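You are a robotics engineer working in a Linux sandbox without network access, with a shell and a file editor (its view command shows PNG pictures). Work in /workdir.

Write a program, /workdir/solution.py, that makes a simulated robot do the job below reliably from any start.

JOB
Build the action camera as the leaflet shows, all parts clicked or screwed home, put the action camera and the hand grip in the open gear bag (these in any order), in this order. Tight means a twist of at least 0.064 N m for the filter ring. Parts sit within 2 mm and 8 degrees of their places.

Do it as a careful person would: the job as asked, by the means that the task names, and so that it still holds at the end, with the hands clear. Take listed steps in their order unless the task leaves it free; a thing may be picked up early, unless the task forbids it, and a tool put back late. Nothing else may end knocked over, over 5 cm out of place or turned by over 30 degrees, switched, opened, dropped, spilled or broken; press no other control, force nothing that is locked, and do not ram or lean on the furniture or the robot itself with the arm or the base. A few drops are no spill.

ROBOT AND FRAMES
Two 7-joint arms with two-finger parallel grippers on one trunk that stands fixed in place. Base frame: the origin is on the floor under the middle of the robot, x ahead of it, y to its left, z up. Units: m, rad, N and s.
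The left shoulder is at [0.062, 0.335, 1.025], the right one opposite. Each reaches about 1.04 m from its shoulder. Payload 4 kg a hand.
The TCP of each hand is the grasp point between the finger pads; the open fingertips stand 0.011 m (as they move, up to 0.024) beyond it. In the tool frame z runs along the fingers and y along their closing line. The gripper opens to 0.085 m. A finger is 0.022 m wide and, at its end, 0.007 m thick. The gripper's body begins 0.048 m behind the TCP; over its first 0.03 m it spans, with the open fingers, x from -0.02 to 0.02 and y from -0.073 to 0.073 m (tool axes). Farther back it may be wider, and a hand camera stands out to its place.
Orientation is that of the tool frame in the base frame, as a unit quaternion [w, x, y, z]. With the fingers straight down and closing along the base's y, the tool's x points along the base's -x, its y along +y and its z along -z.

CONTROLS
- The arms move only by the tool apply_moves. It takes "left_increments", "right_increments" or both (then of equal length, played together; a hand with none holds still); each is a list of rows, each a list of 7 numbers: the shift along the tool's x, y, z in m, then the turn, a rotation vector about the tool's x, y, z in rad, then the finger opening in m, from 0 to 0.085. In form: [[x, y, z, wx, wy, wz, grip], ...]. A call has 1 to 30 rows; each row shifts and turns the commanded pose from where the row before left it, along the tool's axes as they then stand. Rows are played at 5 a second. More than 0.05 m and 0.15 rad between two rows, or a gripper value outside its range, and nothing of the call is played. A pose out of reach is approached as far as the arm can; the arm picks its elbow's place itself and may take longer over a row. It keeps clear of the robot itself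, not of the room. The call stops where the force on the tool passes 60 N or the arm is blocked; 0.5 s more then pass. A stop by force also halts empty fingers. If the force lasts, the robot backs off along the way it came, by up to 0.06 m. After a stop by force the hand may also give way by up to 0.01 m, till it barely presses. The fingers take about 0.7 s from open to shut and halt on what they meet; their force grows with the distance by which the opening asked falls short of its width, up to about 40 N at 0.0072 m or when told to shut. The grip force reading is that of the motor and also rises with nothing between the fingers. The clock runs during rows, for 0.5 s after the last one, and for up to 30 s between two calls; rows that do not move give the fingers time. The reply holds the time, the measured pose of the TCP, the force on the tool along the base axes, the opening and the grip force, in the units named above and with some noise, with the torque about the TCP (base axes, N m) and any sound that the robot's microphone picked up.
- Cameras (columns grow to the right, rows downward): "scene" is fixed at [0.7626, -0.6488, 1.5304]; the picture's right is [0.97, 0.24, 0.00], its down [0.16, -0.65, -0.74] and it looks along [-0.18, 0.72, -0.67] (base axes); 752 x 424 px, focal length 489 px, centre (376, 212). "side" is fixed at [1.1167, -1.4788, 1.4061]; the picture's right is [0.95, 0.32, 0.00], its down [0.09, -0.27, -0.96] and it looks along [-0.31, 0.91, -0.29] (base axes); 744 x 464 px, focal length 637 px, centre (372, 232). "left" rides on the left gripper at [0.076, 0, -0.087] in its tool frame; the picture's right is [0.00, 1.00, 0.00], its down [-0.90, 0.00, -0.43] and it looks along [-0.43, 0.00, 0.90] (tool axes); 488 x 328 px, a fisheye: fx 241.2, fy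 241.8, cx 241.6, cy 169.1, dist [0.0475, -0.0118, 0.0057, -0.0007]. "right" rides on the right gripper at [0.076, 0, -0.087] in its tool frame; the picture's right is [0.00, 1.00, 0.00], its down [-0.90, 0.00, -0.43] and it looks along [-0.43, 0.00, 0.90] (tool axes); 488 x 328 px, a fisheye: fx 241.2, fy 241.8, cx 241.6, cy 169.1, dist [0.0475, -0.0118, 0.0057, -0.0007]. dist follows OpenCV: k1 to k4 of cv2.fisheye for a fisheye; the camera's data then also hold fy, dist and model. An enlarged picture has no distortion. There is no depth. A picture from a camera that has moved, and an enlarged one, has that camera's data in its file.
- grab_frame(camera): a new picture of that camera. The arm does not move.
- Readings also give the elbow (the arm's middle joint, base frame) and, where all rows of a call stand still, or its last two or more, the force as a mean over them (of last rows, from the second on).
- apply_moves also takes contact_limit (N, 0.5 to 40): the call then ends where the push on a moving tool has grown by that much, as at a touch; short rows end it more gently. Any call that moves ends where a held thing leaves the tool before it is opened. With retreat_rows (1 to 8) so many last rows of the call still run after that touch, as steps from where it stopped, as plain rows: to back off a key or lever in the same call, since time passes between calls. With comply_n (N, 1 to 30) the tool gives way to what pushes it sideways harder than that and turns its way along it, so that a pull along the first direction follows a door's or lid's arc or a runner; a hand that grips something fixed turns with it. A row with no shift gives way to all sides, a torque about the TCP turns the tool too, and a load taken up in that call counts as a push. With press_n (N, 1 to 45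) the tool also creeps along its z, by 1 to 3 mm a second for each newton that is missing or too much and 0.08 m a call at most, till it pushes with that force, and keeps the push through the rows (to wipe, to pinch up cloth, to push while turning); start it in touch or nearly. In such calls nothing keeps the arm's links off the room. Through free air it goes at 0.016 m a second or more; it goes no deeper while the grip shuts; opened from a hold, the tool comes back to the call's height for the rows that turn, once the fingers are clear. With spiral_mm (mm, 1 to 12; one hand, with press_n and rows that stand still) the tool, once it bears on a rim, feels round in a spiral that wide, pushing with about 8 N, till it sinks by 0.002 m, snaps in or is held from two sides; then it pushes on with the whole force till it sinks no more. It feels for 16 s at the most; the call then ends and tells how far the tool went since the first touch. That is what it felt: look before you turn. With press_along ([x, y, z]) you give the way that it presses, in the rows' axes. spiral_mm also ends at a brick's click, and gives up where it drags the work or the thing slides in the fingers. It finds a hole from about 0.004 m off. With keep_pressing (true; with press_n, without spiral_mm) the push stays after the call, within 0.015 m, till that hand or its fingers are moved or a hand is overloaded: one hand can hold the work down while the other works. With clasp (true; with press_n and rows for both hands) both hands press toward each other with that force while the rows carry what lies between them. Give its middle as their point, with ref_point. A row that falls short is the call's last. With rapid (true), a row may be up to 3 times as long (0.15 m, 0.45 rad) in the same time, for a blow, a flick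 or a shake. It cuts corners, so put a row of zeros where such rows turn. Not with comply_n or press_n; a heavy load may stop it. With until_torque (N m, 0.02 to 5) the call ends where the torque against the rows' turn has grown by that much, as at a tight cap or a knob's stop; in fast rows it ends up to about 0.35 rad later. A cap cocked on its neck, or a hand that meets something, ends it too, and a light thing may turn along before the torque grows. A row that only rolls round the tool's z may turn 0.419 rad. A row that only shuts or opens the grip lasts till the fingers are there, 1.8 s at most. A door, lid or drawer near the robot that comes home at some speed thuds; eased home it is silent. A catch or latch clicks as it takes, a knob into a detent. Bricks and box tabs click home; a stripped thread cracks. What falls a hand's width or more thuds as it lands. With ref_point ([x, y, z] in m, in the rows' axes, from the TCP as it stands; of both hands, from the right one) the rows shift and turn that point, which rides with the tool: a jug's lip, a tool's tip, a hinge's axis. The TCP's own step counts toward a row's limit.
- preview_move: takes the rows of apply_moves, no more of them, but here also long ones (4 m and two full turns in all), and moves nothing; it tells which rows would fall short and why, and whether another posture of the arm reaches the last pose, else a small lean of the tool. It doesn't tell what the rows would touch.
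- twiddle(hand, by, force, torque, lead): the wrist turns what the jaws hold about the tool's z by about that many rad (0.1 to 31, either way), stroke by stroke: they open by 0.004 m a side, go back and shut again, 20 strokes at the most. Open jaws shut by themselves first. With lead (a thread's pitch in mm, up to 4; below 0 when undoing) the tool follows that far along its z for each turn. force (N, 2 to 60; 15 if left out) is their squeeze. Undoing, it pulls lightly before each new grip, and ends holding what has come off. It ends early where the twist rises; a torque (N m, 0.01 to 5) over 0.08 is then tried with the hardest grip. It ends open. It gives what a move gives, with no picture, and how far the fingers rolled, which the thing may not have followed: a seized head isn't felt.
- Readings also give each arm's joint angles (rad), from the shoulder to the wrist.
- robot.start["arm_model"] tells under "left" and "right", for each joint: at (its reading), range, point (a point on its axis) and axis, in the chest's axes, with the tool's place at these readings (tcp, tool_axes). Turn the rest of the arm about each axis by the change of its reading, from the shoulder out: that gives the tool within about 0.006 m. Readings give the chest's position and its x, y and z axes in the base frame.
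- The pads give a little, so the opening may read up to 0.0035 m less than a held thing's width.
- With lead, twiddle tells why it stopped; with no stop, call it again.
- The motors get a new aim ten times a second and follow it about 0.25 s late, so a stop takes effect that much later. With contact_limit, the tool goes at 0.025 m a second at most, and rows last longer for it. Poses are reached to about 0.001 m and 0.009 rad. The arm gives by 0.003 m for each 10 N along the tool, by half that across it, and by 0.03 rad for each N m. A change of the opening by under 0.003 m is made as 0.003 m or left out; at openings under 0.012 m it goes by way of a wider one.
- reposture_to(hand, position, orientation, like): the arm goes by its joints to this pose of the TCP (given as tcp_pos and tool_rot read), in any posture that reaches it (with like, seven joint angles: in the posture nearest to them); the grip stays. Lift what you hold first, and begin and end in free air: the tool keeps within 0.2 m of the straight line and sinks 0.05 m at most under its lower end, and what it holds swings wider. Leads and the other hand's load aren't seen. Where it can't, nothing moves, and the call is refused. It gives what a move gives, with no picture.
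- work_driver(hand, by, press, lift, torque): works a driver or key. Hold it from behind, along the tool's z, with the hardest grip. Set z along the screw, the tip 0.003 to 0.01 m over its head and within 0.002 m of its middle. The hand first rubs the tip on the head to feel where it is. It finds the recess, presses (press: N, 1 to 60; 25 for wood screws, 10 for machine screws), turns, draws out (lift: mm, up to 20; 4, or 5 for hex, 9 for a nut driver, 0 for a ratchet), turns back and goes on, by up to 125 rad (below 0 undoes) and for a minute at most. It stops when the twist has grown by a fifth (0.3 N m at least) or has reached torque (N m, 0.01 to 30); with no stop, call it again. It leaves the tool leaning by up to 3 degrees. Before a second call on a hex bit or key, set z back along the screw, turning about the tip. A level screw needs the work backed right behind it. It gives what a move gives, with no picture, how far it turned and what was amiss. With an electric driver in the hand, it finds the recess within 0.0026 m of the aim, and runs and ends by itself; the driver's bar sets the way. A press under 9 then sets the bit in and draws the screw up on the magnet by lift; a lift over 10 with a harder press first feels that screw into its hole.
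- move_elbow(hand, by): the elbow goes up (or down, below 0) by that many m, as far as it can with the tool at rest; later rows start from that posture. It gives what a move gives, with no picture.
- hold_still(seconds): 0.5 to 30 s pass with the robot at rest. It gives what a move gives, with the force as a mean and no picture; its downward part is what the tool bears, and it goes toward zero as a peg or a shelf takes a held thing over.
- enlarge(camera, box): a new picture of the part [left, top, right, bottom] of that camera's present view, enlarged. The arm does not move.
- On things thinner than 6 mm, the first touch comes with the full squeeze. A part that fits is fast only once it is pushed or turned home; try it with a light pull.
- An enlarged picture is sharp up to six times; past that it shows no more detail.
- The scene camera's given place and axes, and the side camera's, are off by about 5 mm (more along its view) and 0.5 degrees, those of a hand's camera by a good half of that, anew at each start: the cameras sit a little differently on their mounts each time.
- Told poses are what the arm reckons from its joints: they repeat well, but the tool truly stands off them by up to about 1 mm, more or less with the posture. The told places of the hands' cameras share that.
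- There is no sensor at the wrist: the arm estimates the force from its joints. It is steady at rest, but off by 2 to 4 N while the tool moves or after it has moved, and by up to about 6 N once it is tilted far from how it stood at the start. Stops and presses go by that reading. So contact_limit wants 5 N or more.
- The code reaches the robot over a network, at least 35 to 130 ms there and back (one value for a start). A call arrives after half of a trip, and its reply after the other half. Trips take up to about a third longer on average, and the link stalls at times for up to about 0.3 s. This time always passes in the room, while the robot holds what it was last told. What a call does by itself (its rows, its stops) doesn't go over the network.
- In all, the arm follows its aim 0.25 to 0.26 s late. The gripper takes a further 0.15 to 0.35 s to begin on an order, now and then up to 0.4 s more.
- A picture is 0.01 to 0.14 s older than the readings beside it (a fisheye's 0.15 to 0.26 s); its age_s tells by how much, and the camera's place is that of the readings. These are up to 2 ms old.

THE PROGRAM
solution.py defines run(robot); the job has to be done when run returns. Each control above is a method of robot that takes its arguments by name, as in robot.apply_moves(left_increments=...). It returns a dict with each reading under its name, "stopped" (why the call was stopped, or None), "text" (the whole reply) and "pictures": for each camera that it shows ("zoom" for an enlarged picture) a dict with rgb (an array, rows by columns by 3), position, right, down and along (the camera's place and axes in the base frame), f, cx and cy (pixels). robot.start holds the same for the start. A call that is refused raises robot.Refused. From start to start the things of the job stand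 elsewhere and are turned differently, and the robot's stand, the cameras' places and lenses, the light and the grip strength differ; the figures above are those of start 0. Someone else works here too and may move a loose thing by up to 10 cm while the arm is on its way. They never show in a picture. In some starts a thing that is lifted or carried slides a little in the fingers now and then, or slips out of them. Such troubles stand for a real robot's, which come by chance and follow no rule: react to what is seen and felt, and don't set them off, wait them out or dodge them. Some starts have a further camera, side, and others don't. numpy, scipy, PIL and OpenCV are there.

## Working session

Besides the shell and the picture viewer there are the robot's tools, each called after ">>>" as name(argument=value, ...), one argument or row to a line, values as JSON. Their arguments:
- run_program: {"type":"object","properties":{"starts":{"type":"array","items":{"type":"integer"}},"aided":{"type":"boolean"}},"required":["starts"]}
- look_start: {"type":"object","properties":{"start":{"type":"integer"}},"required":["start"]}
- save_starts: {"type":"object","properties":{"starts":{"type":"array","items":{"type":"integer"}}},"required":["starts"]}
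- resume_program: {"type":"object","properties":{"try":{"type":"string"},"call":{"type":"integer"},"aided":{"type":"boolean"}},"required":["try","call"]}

Start 0 reads:
time: 0.0
left_tcp_pos: [0.3517, 0.1336, 1.1642]
left_tool_rot: [0.0, 0.0, 1.0, 0.0]
left_ft_force: [0.0, 0.0, 0.0]
left_ft_torque: [0.0, 0.0, 0.0]
left_gripper_width: 0.0853
left_finger_force: 0.0
left_joint angles: [0.354, 0.103, -0.269, 1.375, 0.028, 1.667, 2.522]
left_elbow: [0.101, 0.321, 1.4439]
right_tcp_pos: [0.3436, -0.1522, 1.1728]
right_tool_rot: [0.0, -0.001, 1.0, 0.001]
right_ft_force: [0.0, 0.0, 0.0]
right_ft_torque: [0.0, 0.0, 0.0]
right_gripper_width: 0.0853
right_finger_force: 0.0
right_joint angles: [0.562, 0.052, 0.007, 1.4, -0.002, 1.688, 2.588]
right_elbow: [0.0819, -0.323, 1.4448]
chest position: [0.0001, 0.0, 1.0248]
chest axes: [[1.0, 0.0, 0.0], [0.0, 1.0, 0.0], [0.0, 0.0, 1.0]]
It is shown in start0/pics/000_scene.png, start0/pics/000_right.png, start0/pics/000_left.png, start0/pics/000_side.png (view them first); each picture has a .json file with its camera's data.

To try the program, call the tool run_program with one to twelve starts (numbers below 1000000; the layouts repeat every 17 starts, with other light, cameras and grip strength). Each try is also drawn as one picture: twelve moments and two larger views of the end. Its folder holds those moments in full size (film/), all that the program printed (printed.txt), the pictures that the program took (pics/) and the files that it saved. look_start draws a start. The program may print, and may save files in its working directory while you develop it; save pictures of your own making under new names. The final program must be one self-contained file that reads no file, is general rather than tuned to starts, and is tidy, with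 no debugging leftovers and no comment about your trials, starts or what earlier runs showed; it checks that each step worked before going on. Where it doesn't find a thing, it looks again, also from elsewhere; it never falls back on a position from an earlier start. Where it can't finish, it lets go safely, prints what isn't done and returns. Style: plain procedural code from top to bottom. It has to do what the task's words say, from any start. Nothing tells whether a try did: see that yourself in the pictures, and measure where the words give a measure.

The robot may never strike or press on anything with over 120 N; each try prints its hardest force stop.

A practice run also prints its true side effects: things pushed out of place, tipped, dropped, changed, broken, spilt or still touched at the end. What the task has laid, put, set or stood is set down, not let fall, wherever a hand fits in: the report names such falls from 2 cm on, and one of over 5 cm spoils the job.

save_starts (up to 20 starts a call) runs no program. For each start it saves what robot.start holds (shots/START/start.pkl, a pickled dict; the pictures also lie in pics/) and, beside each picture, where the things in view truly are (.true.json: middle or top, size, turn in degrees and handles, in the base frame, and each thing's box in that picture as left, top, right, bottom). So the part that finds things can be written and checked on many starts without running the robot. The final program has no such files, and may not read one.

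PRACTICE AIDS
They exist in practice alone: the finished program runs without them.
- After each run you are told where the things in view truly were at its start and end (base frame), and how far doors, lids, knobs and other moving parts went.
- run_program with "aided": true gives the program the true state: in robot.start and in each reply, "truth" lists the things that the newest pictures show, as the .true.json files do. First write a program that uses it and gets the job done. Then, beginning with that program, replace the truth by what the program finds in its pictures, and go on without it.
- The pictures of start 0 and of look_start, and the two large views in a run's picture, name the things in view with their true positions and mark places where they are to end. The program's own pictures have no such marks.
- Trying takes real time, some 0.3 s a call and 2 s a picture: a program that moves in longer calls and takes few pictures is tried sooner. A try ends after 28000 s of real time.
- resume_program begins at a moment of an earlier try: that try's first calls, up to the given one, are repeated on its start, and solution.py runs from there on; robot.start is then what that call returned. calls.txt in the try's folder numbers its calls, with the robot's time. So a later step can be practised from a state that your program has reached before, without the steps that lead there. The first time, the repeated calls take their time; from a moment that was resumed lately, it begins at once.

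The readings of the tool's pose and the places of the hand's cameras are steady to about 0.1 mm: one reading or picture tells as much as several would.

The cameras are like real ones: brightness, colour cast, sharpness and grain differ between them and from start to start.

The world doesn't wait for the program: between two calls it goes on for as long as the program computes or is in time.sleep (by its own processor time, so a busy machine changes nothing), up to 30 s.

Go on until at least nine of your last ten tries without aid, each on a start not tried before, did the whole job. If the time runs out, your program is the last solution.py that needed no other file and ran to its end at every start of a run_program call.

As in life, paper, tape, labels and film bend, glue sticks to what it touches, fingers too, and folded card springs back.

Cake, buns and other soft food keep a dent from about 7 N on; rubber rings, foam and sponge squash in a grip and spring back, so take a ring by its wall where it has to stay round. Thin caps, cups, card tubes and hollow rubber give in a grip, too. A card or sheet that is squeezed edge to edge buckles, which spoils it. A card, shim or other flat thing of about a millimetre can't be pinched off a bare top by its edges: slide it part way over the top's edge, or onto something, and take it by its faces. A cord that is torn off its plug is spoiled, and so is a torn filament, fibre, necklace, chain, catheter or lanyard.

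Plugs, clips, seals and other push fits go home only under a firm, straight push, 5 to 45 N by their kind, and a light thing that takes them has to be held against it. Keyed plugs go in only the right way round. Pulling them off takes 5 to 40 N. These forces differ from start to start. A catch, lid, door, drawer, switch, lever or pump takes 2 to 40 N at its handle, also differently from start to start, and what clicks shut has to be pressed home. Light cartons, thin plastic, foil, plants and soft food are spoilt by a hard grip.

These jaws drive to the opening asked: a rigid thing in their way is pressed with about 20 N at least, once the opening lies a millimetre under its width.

```bash
cd /workdir; ls -laR . | head -50; cat start0/pics/*.json; nproc; free -g; python3 -V; pip list 2>/dev/null
```

```text
.:
total 16
drwxr-xr-x  4 agent agent 4096 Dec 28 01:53 .
drwxr-xr-x 22 root  root  4096 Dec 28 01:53 ..
drwxr-xr-x  2 agent agent 4096 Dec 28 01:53 pics
drwxr-xr-x  3 agent agent 4096 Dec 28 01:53 start0

./pics:
total 8
drwxr-xr-x 2 agent agent 4096 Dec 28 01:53 .
drwxr-xr-x 4 agent agent 4096 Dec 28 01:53 ..

./start0:
total 12
drwxr-xr-x 3 agent agent 4096 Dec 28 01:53 .
drwxr-xr-x 4 agent agent 4096 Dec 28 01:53 ..
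drwxr-xr-x 2 agent agent 4096 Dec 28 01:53 pics

./start0/pics:
total 1420
drwxr-xr-x 2 agent agent   4096 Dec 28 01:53 .
drwxr-xr-x 3 agent agent   4096 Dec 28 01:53 ..
-rw-r--r-- 1 agent agent    268 Jan  1  1970 000_left.json
-rw-r--r-- 1 agent agent 227196 Jan  1  1970 000_left.png
-rw-r--r-- 1 agent agent    272 Jan  1  1970 000_right.json
-rw-r--r-- 1 agent agent 220169 Jan  1  1970 000_right.png
-rw-r--r-- 1 agent agent    196 Jan  1  1970 000_scene.json
-rw-r--r-- 1 agent agent 479180 Jan  1  1970 000_scene.png
-rw-r--r-- 1 agent agent    197 Jan  1  1970 000_side.json
-rw-r--r-- 1 agent agent 499569 Jan  1  1970 000_side.png
{"position": [0.2746, 0.1326, 1.251], "right": [0.0012, 1.0, 0.0005], "down": [0.9028, -0.0013, 0.43], "along": [0.43, -0.0001, -0.9028], "f": 241.2, "cx": 241.6, "cy": 169.1, "fy": 241.8, "dist": [0.0475, -0.0118, 0.0057, -0.0007], "model": "fisheye", "age_s": 0.232}{"position": [0.2664, -0.1539, 1.2585], "right": [-0.0017, 1.0, 0.0024], "down": [0.9023, 0.0004, 0.4311], "along": [0.4311, 0.0029, -0.9023], "f": 241.2, "cx": 241.6, "cy": 169.1, "fy": 241.8, "dist": [0.0475, -0.0118, 0.0057, -0.0007], "model": "fisheye", "age_s": 0.18}{"position": [0.7626, -0.6488, 1.5304], "right": [0.9716, 0.2368, 0.0], "down": [0.1593, -0.6535, -0.74], "along": [-0.1752, 0.7189, -0.6727], "f": 489.3, "cx": 376.0, "cy": 212.0, "age_s": 0.026}{"position": [1.1167, -1.4788, 1.4061], "right": [0.9458, 0.3248, 0.0], "down": [0.0944, -0.2747, -0.9569], "along": [-0.3108, 0.905, -0.2905], "f": 637.4, "cx": 372.0, "cy": 232.0, "age_s": 0.035}2
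               total        used        free      shared  buff/cache   available
Mem:               3           0           3           0           0           3
Swap:              0           0           0
Python 3.13.15
```

View /workdir/start0/pics/000_scene.png

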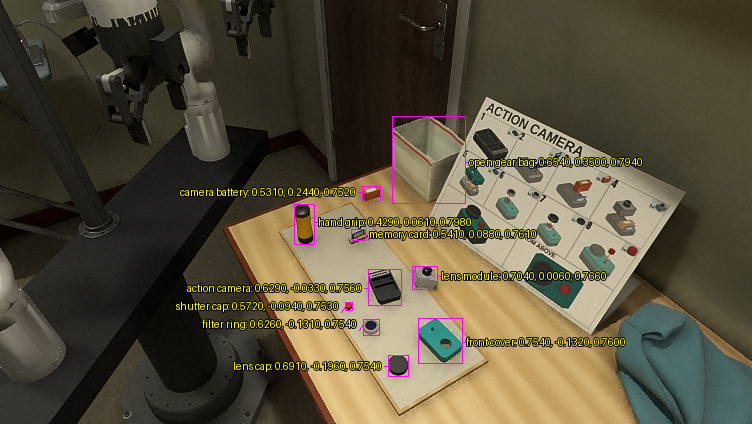

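View /workdir/start0/pics/000_right.png

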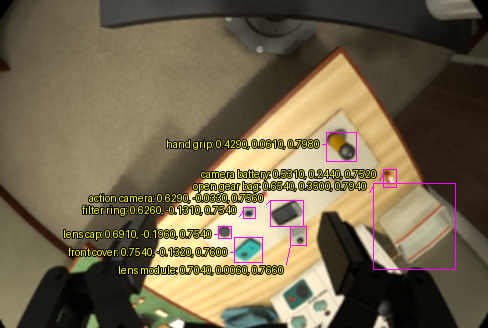

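View /workdir/start0/pics/000_left.png

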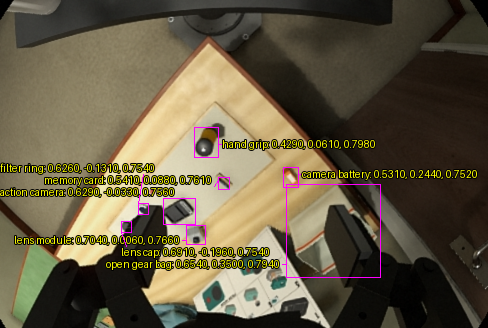

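View /workdir/start0/pics/000_side.png

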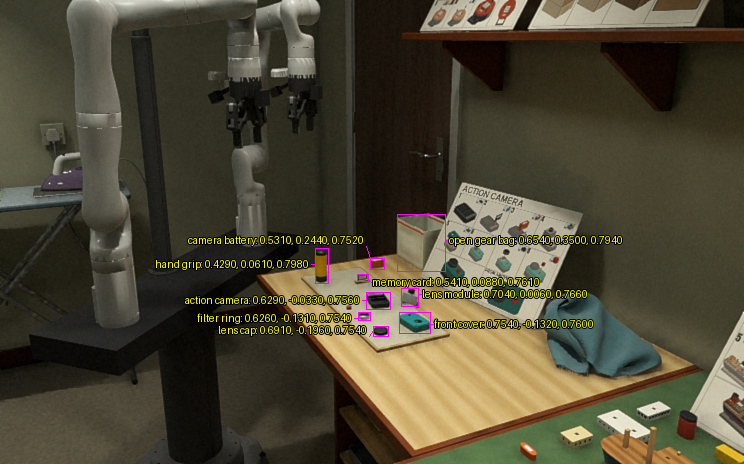

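>>> save_starts(
  starts=[0,1,2,3,4,5,6,7,8,9,10,11,12,13,14,15,16],
)

```text
shots/0: start.pkl, pics/000_scene.true.json, pics/000_right.true.json, pics/000_left.true.json, pics/000_side.true.json
shots/1: start.pkl, pics/000_scene.true.json, pics/000_right.true.json, pics/000_left.true.json, pics/000_side.true.json
shots/2: start.pkl, pics/000_scene.true.json, pics/000_right.true.json, pics/000_left.true.json, pics/000_side.true.json
shots/3: start.pkl, pics/000_scene.true.json, pics/000_right.true.json, pics/000_left.true.json, pics/000_side.true.json
shots/4: start.pkl, pics/000_scene.true.json, pics/000_right.true.json, pics/000_left.true.json, pics/000_side.true.json
shots/5: start.pkl, pics/000_scene.true.json, pics/000_right.true.json, pics/000_left.true.json, pics/000_side.true.json
shots/6: start.pkl, pics/000_scene.true.json, pics/000_right.true.json, pics/000_left.true.json, pics/000_side.true.json
shots/7: start.pkl, pics/000_scene.true.json, pics/000_right.true.json, pics/000_left.true.json, pics/000_side.true.json
shots/8: start.pkl, pics/000_scene.true.json, pics/000_right.true.json, pics/000_left.true.json, pics/000_side.true.json
shots/9: start.pkl, pics/000_scene.true.json, pics/000_right.true.json, pics/000_left.true.json, pics/000_side.true.json
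shots/10: start.pkl, pics/000_scene.true.json, pics/000_right.true.json, pics/000_left.true.json, pics/000_side.true.json
shots/11: start.pkl, pics/000_scene.true.json, pics/000_right.true.json, pics/000_left.true.json, pics/000_side.true.json
shots/12: start.pkl, pics/000_scene.true.json, pics/000_right.true.json, pics/000_left.true.json, pics/000_side.true.json
shots/13: start.pkl, pics/000_scene.true.json, pics/000_right.true.json, pics/000_left.true.json, pics/000_side.true.json
shots/14: start.pkl, pics/000_scene.true.json, pics/000_right.true.json, pics/000_left.true.json, pics/000_side.true.json
shots/15: start.pkl, pics/000_scene.true.json, pics/000_right.true.json, pics/000_left.true.json, pics/000_side.true.json
shots/16: start.pkl, pics/000_scene.true.json, pics/000_right.true.json, pics/000_left.true.json, pics/000_side.true.json
```

```bash
cd /workdir; cat > solution.py <<'E'
def run(robot):
    print(robot.start.keys())
    print(robot.start.get("text"))
    print(robot.start["arm_model"])
    print([m for m in dir(robot) if not m.startswith('_')])
    r=robot.enlarge(camera="scene", box=[430,90,690,340]); print(r["text"])
    r=robot.enlarge(camera="scene", box=[450,95,580,220])
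    r=robot.enlarge(camera="scene", box=[540,140,690,260])
    r=robot.enlarge(camera="scene", box=[435,170,570,290])
    r=robot.enlarge(camera="scene", box=[510,220,650,340])
    r=robot.enlarge(camera="scene", box=[330,250,470,390])
    r=robot.enlarge(camera="scene", box=[280,170,400,260])
    r=robot.enlarge(camera="side", box=[420,175,590,330])
    r=robot.enlarge(camera="side", box=[340,260,460,350])
    print(r.keys(), r["pictures"]["zoom"].keys())
E
```

```text
(no output)
```

>>> run_program(
  starts=[0],
  aided=true,
)

```text
start 0: the program ran to its end; ended at 1 s after 9 calls; force stops 0; side effects: none; picture: runs/002_start0/film.png
truly, at the start (base frame, m): action camera middle [0.629, -0.033, 0.756], turned 123.0 degrees; memory card middle [0.541, 0.088, 0.761], turned -45.0 degrees; camera battery middle [0.531, 0.244, 0.752], turned 129.0 degrees; lens module middle [0.704, 0.006, 0.766], turned -73.0 degrees; front cover middle [0.754, -0.132, 0.76], turned 141.0 degrees; filter ring middle [0.626, -0.131, 0.754], turned -45.0 degrees; lens cap middle [0.691, -0.196, 0.754], turned -45.0 degrees; shutter cap middle [0.572, -0.094, 0.753], turned -160.0 degrees; open gear bag middle [0.654, 0.35, 0.794]; hand grip middle [0.429, 0.061, 0.798], turned 2.0 degrees
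truly, at the end (base frame, m): action camera middle [0.629, -0.033, 0.756], turned 123.0 degrees; memory card middle [0.541, 0.088, 0.761], turned -45.0 degrees; camera battery middle [0.531, 0.244, 0.752], turned 129.0 degrees; lens module middle [0.704, 0.006, 0.766], turned -73.0 degrees; front cover middle [0.754, -0.132, 0.76], turned 141.0 degrees; filter ring middle [0.626, -0.131, 0.754], turned -45.0 degrees; lens cap middle [0.691, -0.196, 0.754], turned -45.0 degrees; shutter cap middle [0.572, -0.094, 0.753], turned -160.0 degrees; open gear bag middle [0.654, 0.35, 0.794]; hand grip middle [0.429, 0.061, 0.798], turned 2.0 degrees
t_tool_rot: [0.0, 0.0, 1.0, 0.0]
left_ft_force: [0.0, 0.0, 0.0]
left_ft_torque: [0.0, 0.0, 0.0]
left_gripper_width: 0.0853
left_finger_force: 0.0
left_joint angles: [0.354, 0.103, -0.269, 1.375, 0.028, 1.667, 2.522]
left_elbow: [0.101, 0.321, 1.4439]
right_tcp_pos: [0.3436, -0.1522, 1.1728]
right_tool_rot: [0.0, -0.001, 1.0, 0.001]
right_ft_force: [0.0, 0.0, 0.0]
right_ft_torque: [0.0, 0.0, 0.0]
right_gripper_width: 0.0853
right_finger_force: 0.0
right_joint angles: [0.562, 0.052, 0.007, 1.4, -0.002, 1.688, 2.588]
right_elbow: [0.0819, -0.323, 1.4448]
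chest position: [0.0001, 0.0, 1.0248]
chest axes: [[1.0, 0.0, 0.0], [0.0, 1.0, 0.0], [0.0, 0.0, 1.0]]
{'left': {'at': [0.35483, 0.10297, -0.2693, 1.37602, 0.02723, 1.66661, 2.522], 'range': [[-3.05433, 3.05433], [-2.19911, 2.19911], [-3.05433, 3.05433], [0.03491, 2.53073], [-3.05433, 3.05433], [-2.04204, 2.04204], [-3.05433, 3.05433]], 'point': [[0.06, 0.33, -0.1284], [0.0619, 0.335, 0.0], [0.0844, 0.3335, 0.2093], [0.1009, 0.3208, 0.4187], [0.2661, 0.1951, 0.4388], [0.3518, 0.1336, 0.4489], [0.3516, 0.1335, 0.2814]], 'axis': [[0.0, 0.0, -1.0], [0.3475, 0.9377, 0.0], [0.0964, -0.0357, 0.9947], [0.583, 0.812, -0.0274], [0.8101, -0.5785, 0.0953], [0.5811, 0.8138, -0.0003], [-0.0004, -0.0001, -1.0]], 'slides': [False, False, False, False, False, False, False], 'tcp': [0.3516, 0.1335, 0.1394], 'tool_axes': [[-1.0, 0.0005, 0.0004], [0.0005, 1.0, -0.0001], [-0.0004, -0.0001, -1.0]]}, 'right': {'at': [0.56165, 0.05219, 0.00663, 1.39958, -0.0014, 1.68826, 2.58832], 'range': [[-3.05433, 3.05433], [-2.19911, 2.19911], [-3.05433, 3.05433], [0.03491, 2.53073], [-3.05433, 3.05433], [-2.04204, 2.04204], [-3.05433, 3.05433]], 'point': [[0.06, -0.33, -0.1284], [0.0629, -0.3345, 0.0], [0.0756, -0.3341, 0.2101], [0.0815, -0.3228, 0.4202], [0.254, -0.2083, 0.4449], [0.3433, -0.1528, 0.4575], [0.3434, -0.1523, 0.29]], 'axis': [[0.0, 0.0, 1.0], [-0.5326, 0.8463, 0.0], [-0.0442, -0.0278, -0.9986], [-0.527, 0.8499, -0.0003], [-0.8438, -0.5233, -0.1187], [-0.5271, 0.8498, 0.001], [-0.0008, -0.0017, 1.0]], 'slides': [False, False, False, False, False, False, False], 'tcp': [0.3435, -0.1521, 0.148], 'tool_axes': [[-1.0, -0.0019, -0.0008], [-0.0019, 1.0, 0.0017], [0.0008, 0.0017, -1.0]]}}
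['Refused', 'start']
1.70 times; it has an f, cx and cy of its own
dict_keys(['stopped', 'text', '5.16 times; it has an f, cx and cy of its own', 'truth', 'pictures']) dict_keys(['position', 'right', 'down', 'along', 'f', 'cx', 'cy', 'age_s', 'rgb'])
```

```bash
cd /workdir; ls -R runs | head -50; cat runs/002_start0/printed.txt | head -30; cat shots/0/pics/000_scene.true.json; echo; ls shots/0 shots/0/pics; for i in $(seq 0 16); do ls shots/$i/pics | grep -c side; done
```

```text
runs:
002_start0

runs/002_start0:
calls.txt
film
film.png
pics
printed.txt
solution.py

runs/002_start0/film:
00_0s.png
01_0s.png
02_0s.png
03_0s.png
04_0s.png
05_0s.png
06_1s.png
07_1s.png
08_1s.png
09_1s.png
10_1s.png
11_1s.png

runs/002_start0/pics:
000_left.json
000_left.png
000_right.json
000_right.png
000_scene.json
000_scene.png
000_side.json
000_side.png
001_zoom.json
001_zoom.png
002_zoom.json
002_zoom.png
003_zoom.json
003_zoom.png
004_zoom.json
004_zoom.png
005_zoom.json
005_zoom.png
006_zoom.json
006_zoom.png
007_zoom.json
007_zoom.png
008_zoom.json
008_zoom.png
dict_keys(['stopped', 'text', 'time', 'left_tcp_pos', 'left_tool_rot', 'left_ft_force', 'left_ft_torque', 'left_gripper_width', 'left_finger_force', 'left_joint angles', 'left_elbow', 'right_tcp_pos', 'right_tool_rot', 'right_ft_force', 'right_ft_torque', 'right_gripper_width', 'right_finger_force', 'right_joint angles', 'right_elbow', 'chest position', 'chest axes', 'truth', 'pictures', 'arm_model'])
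time: 0.0
left_tcp_pos: [0.3517, 0.1336, 1.1642]
left_tool_rot: [0.0, 0.0, 1.0, 0.0]
left_ft_force: [0.0, 0.0, 0.0]
left_ft_torque: [0.0, 0.0, 0.0]
left_gripper_width: 0.0853
left_finger_force: 0.0
left_joint angles: [0.354, 0.103, -0.269, 1.375, 0.028, 1.667, 2.522]
left_elbow: [0.101, 0.321, 1.4439]
right_tcp_pos: [0.3436, -0.1522, 1.1728]
right_tool_rot: [0.0, -0.001, 1.0, 0.001]
right_ft_force: [0.0, 0.0, 0.0]
right_ft_torque: [0.0, 0.0, 0.0]
right_gripper_width: 0.0853
right_finger_force: 0.0
right_joint angles: [0.562, 0.052, 0.007, 1.4, -0.002, 1.688, 2.588]
right_elbow: [0.0819, -0.323, 1.4448]
chest position: [0.0001, 0.0, 1.0248]
chest axes: [[1.0, 0.0, 0.0], [0.0, 1.0, 0.0], [0.0, 0.0, 1.0]]
{'left': {'at': [0.35483, 0.10297, -0.2693, 1.37602, 0.02723, 1.66661, 2.522], 'range': [[-3.05433, 3.05433], [-2.19911, 2.19911], [-3.05433, 3.05433], [0.03491, 2.53073], [-3.05433, 3.05433], [-2.04204, 2.04204], [-3.05433, 3.05433]], 'point': [[0.06, 0.33, -0.1284], [0.0619, 0.335, 0.0], [0.0844, 0.3335, 0.2093], [0.1009, 0.3208, 0.4187], [0.2661, 0.1951, 0.4388], [0.3518, 0.1336, 0.4489], [0.3516, 0.1335, 0.2814]], 'axis': [[0.0, 0.0, -1.0], [0.3475, 0.9377, 0.0], [0.0964, -0.0357, 0.9947], [0.583, 0.812, -0.0274], [0.8101, -0.5785, 0.0953], [0.5811, 0.8138, -0.0003], [-0.0004, -0.0001, -1.0]], 'slides': [False, False, False, False, False, False, False], 'tcp': [0.3516, 0.1335, 0.1394], 'tool_axes': [[-1.0, 0.0005, 0.0004], [0.0005, 1.0, -0.0001], [-0.0004, -0.0001, -1.0]]}, 'right': {'at': [0.56165, 0.05219, 0.00663, 1.39958, -0.0014, 1.68826, 2.58832], 'range': [[-3.05433, 3.05433], [-2.19911, 2.19911], [-3.05433, 3.05433], [0.03491, 2.53073], [-3.05433, 3.05433], [-2.04204, 2.04204], [-3.05433, 3.05433]], 'point': [[0.06, -0.33, -0.1284], [0.0629, -0.3345, 0.0], [0.0756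, -0.3341, 0.2101], [0.0815, -0.3228, 0.4202], [0.254, -0.2083, 0.4449], [0.3433, -0.1528, 0.4575], [0.3434, -0.1523, 0.29]], 'axis': [[0.0, 0.0, 1.0], [-0.5326, 0.8463, 0.0], [-0.0442, -0.0278, -0.9986], [-0.527, 0.8499, -0.0003], [-0.8438, -0.5233, -0.1187], [-0.5271, 0.8498, 0.001], [-0.0008, -0.0017, 1.0]], 'slides': [False, False, False, False, False, False, False], 'tcp': [0.3435, -0.1521, 0.148], 'tool_axes': [[-1.0, -0.0019, -0.0008], [-0.0019, 1.0, 0.0017], [0.0008, 0.0017, -1.0]]}}
['Refused', 'start']
1.70 times; it has an f, cx and cy of its own
dict_keys(['stopped', 'text', '5.16 times; it has an f, cx and cy of its own', 'truth', 'pictures']) dict_keys(['position', 'right', 'down', 'along', 'f', 'cx', 'cy', 'age_s', 'rgb'])
{"time_s": 0.0, "things": [{"name": "action camera", "centre": [0.629, -0.033, 0.756], "size": [0.074, 0.048, 0.014], "yaw": 123.0, "tilt": 0, "foot_top_z": [0.749, 0.763], "box": [368, 269, 401, 305]}, {"name": "memory card", "centre": [0.541, 0.088, 0.761], "size": [0.002, 0.032, 0.024], "yaw": -45.0, "tilt": 0, "foot_top_z": [0.749, 0.773], "box": [351, 229, 365, 240]}, {"name": "camera battery", "centre": [0.531, 0.244, 0.752], "size": [0.015, 0.041, 0.024], "yaw": 129.0, "tilt": 0, "foot_top_z": [0.74, 0.764], "box": [362, 186, 380, 201]}, {"name": "lens module", "centre": [0.704, 0.006, 0.766], "size": [0.036, 0.041, 0.036], "yaw": -73.0, "tilt": 20, "foot_top_z": [0.74, 0.792], "box": [412, 266, 437, 289]}, {"name": "front cover", "centre": [0.754, -0.132, 0.76], "size": [0.074, 0.048, 0.022], "yaw": 141.0, "tilt": 0, "foot_top_z": [0.749, 0.771], "box": [418, 318, 462, 363]}, {"name": "filter ring", "centre": [0.626, -0.131, 0.754], "size": [0.029, 0.029, 0.01], "yaw": -45.0, "tilt": 0, "foot_top_z": [0.749, 0.759], "box": [363,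 319, 379, 335]}, {"name": "lens cap", "centre": [0.691, -0.196, 0.754], "size": [0.036, 0.036, 0.01], "yaw": -45.0, "tilt": 0, "foot_top_z": [0.749, 0.759], "box": [388, 355, 408, 376]}, {"name": "shutter cap", "centre": [0.572, -0.094, 0.753], "size": [0.014, 0.014, 0.009], "yaw": -160.0, "tilt": 0, "foot_top_z": [0.749, 0.758], "box": [345, 302, 352, 310]}, {"name": "open gear bag", "centre": [0.654, 0.35, 0.794], "corners": [[0.559, 0.368, 0.84], [0.672, 0.255, 0.74], [0.749, 0.332, 0.74], [0.636, 0.445, 0.74]], "top_z": 0.865, "box": [392, 116, 465, 203]}, {"name": "hand grip", "centre": [0.429, 0.061, 0.798], "size": [0.034, 0.034, 0.099], "yaw": 2.0, "tilt": 0, "foot_top_z": [0.749, 0.848], "box": [294, 204, 314, 244]}]}
shots/0:
pics
start.pkl

shots/0/pics:
000_left.json
000_left.png
000_left.true.json
000_right.json
000_right.png
000_right.true.json
000_scene.json
000_scene.png
000_scene.true.json
000_side.json
000_side.png
000_side.true.json
3
3
3
3
3
3
3
3
3
3
3
3
3
3
3
3
3
```

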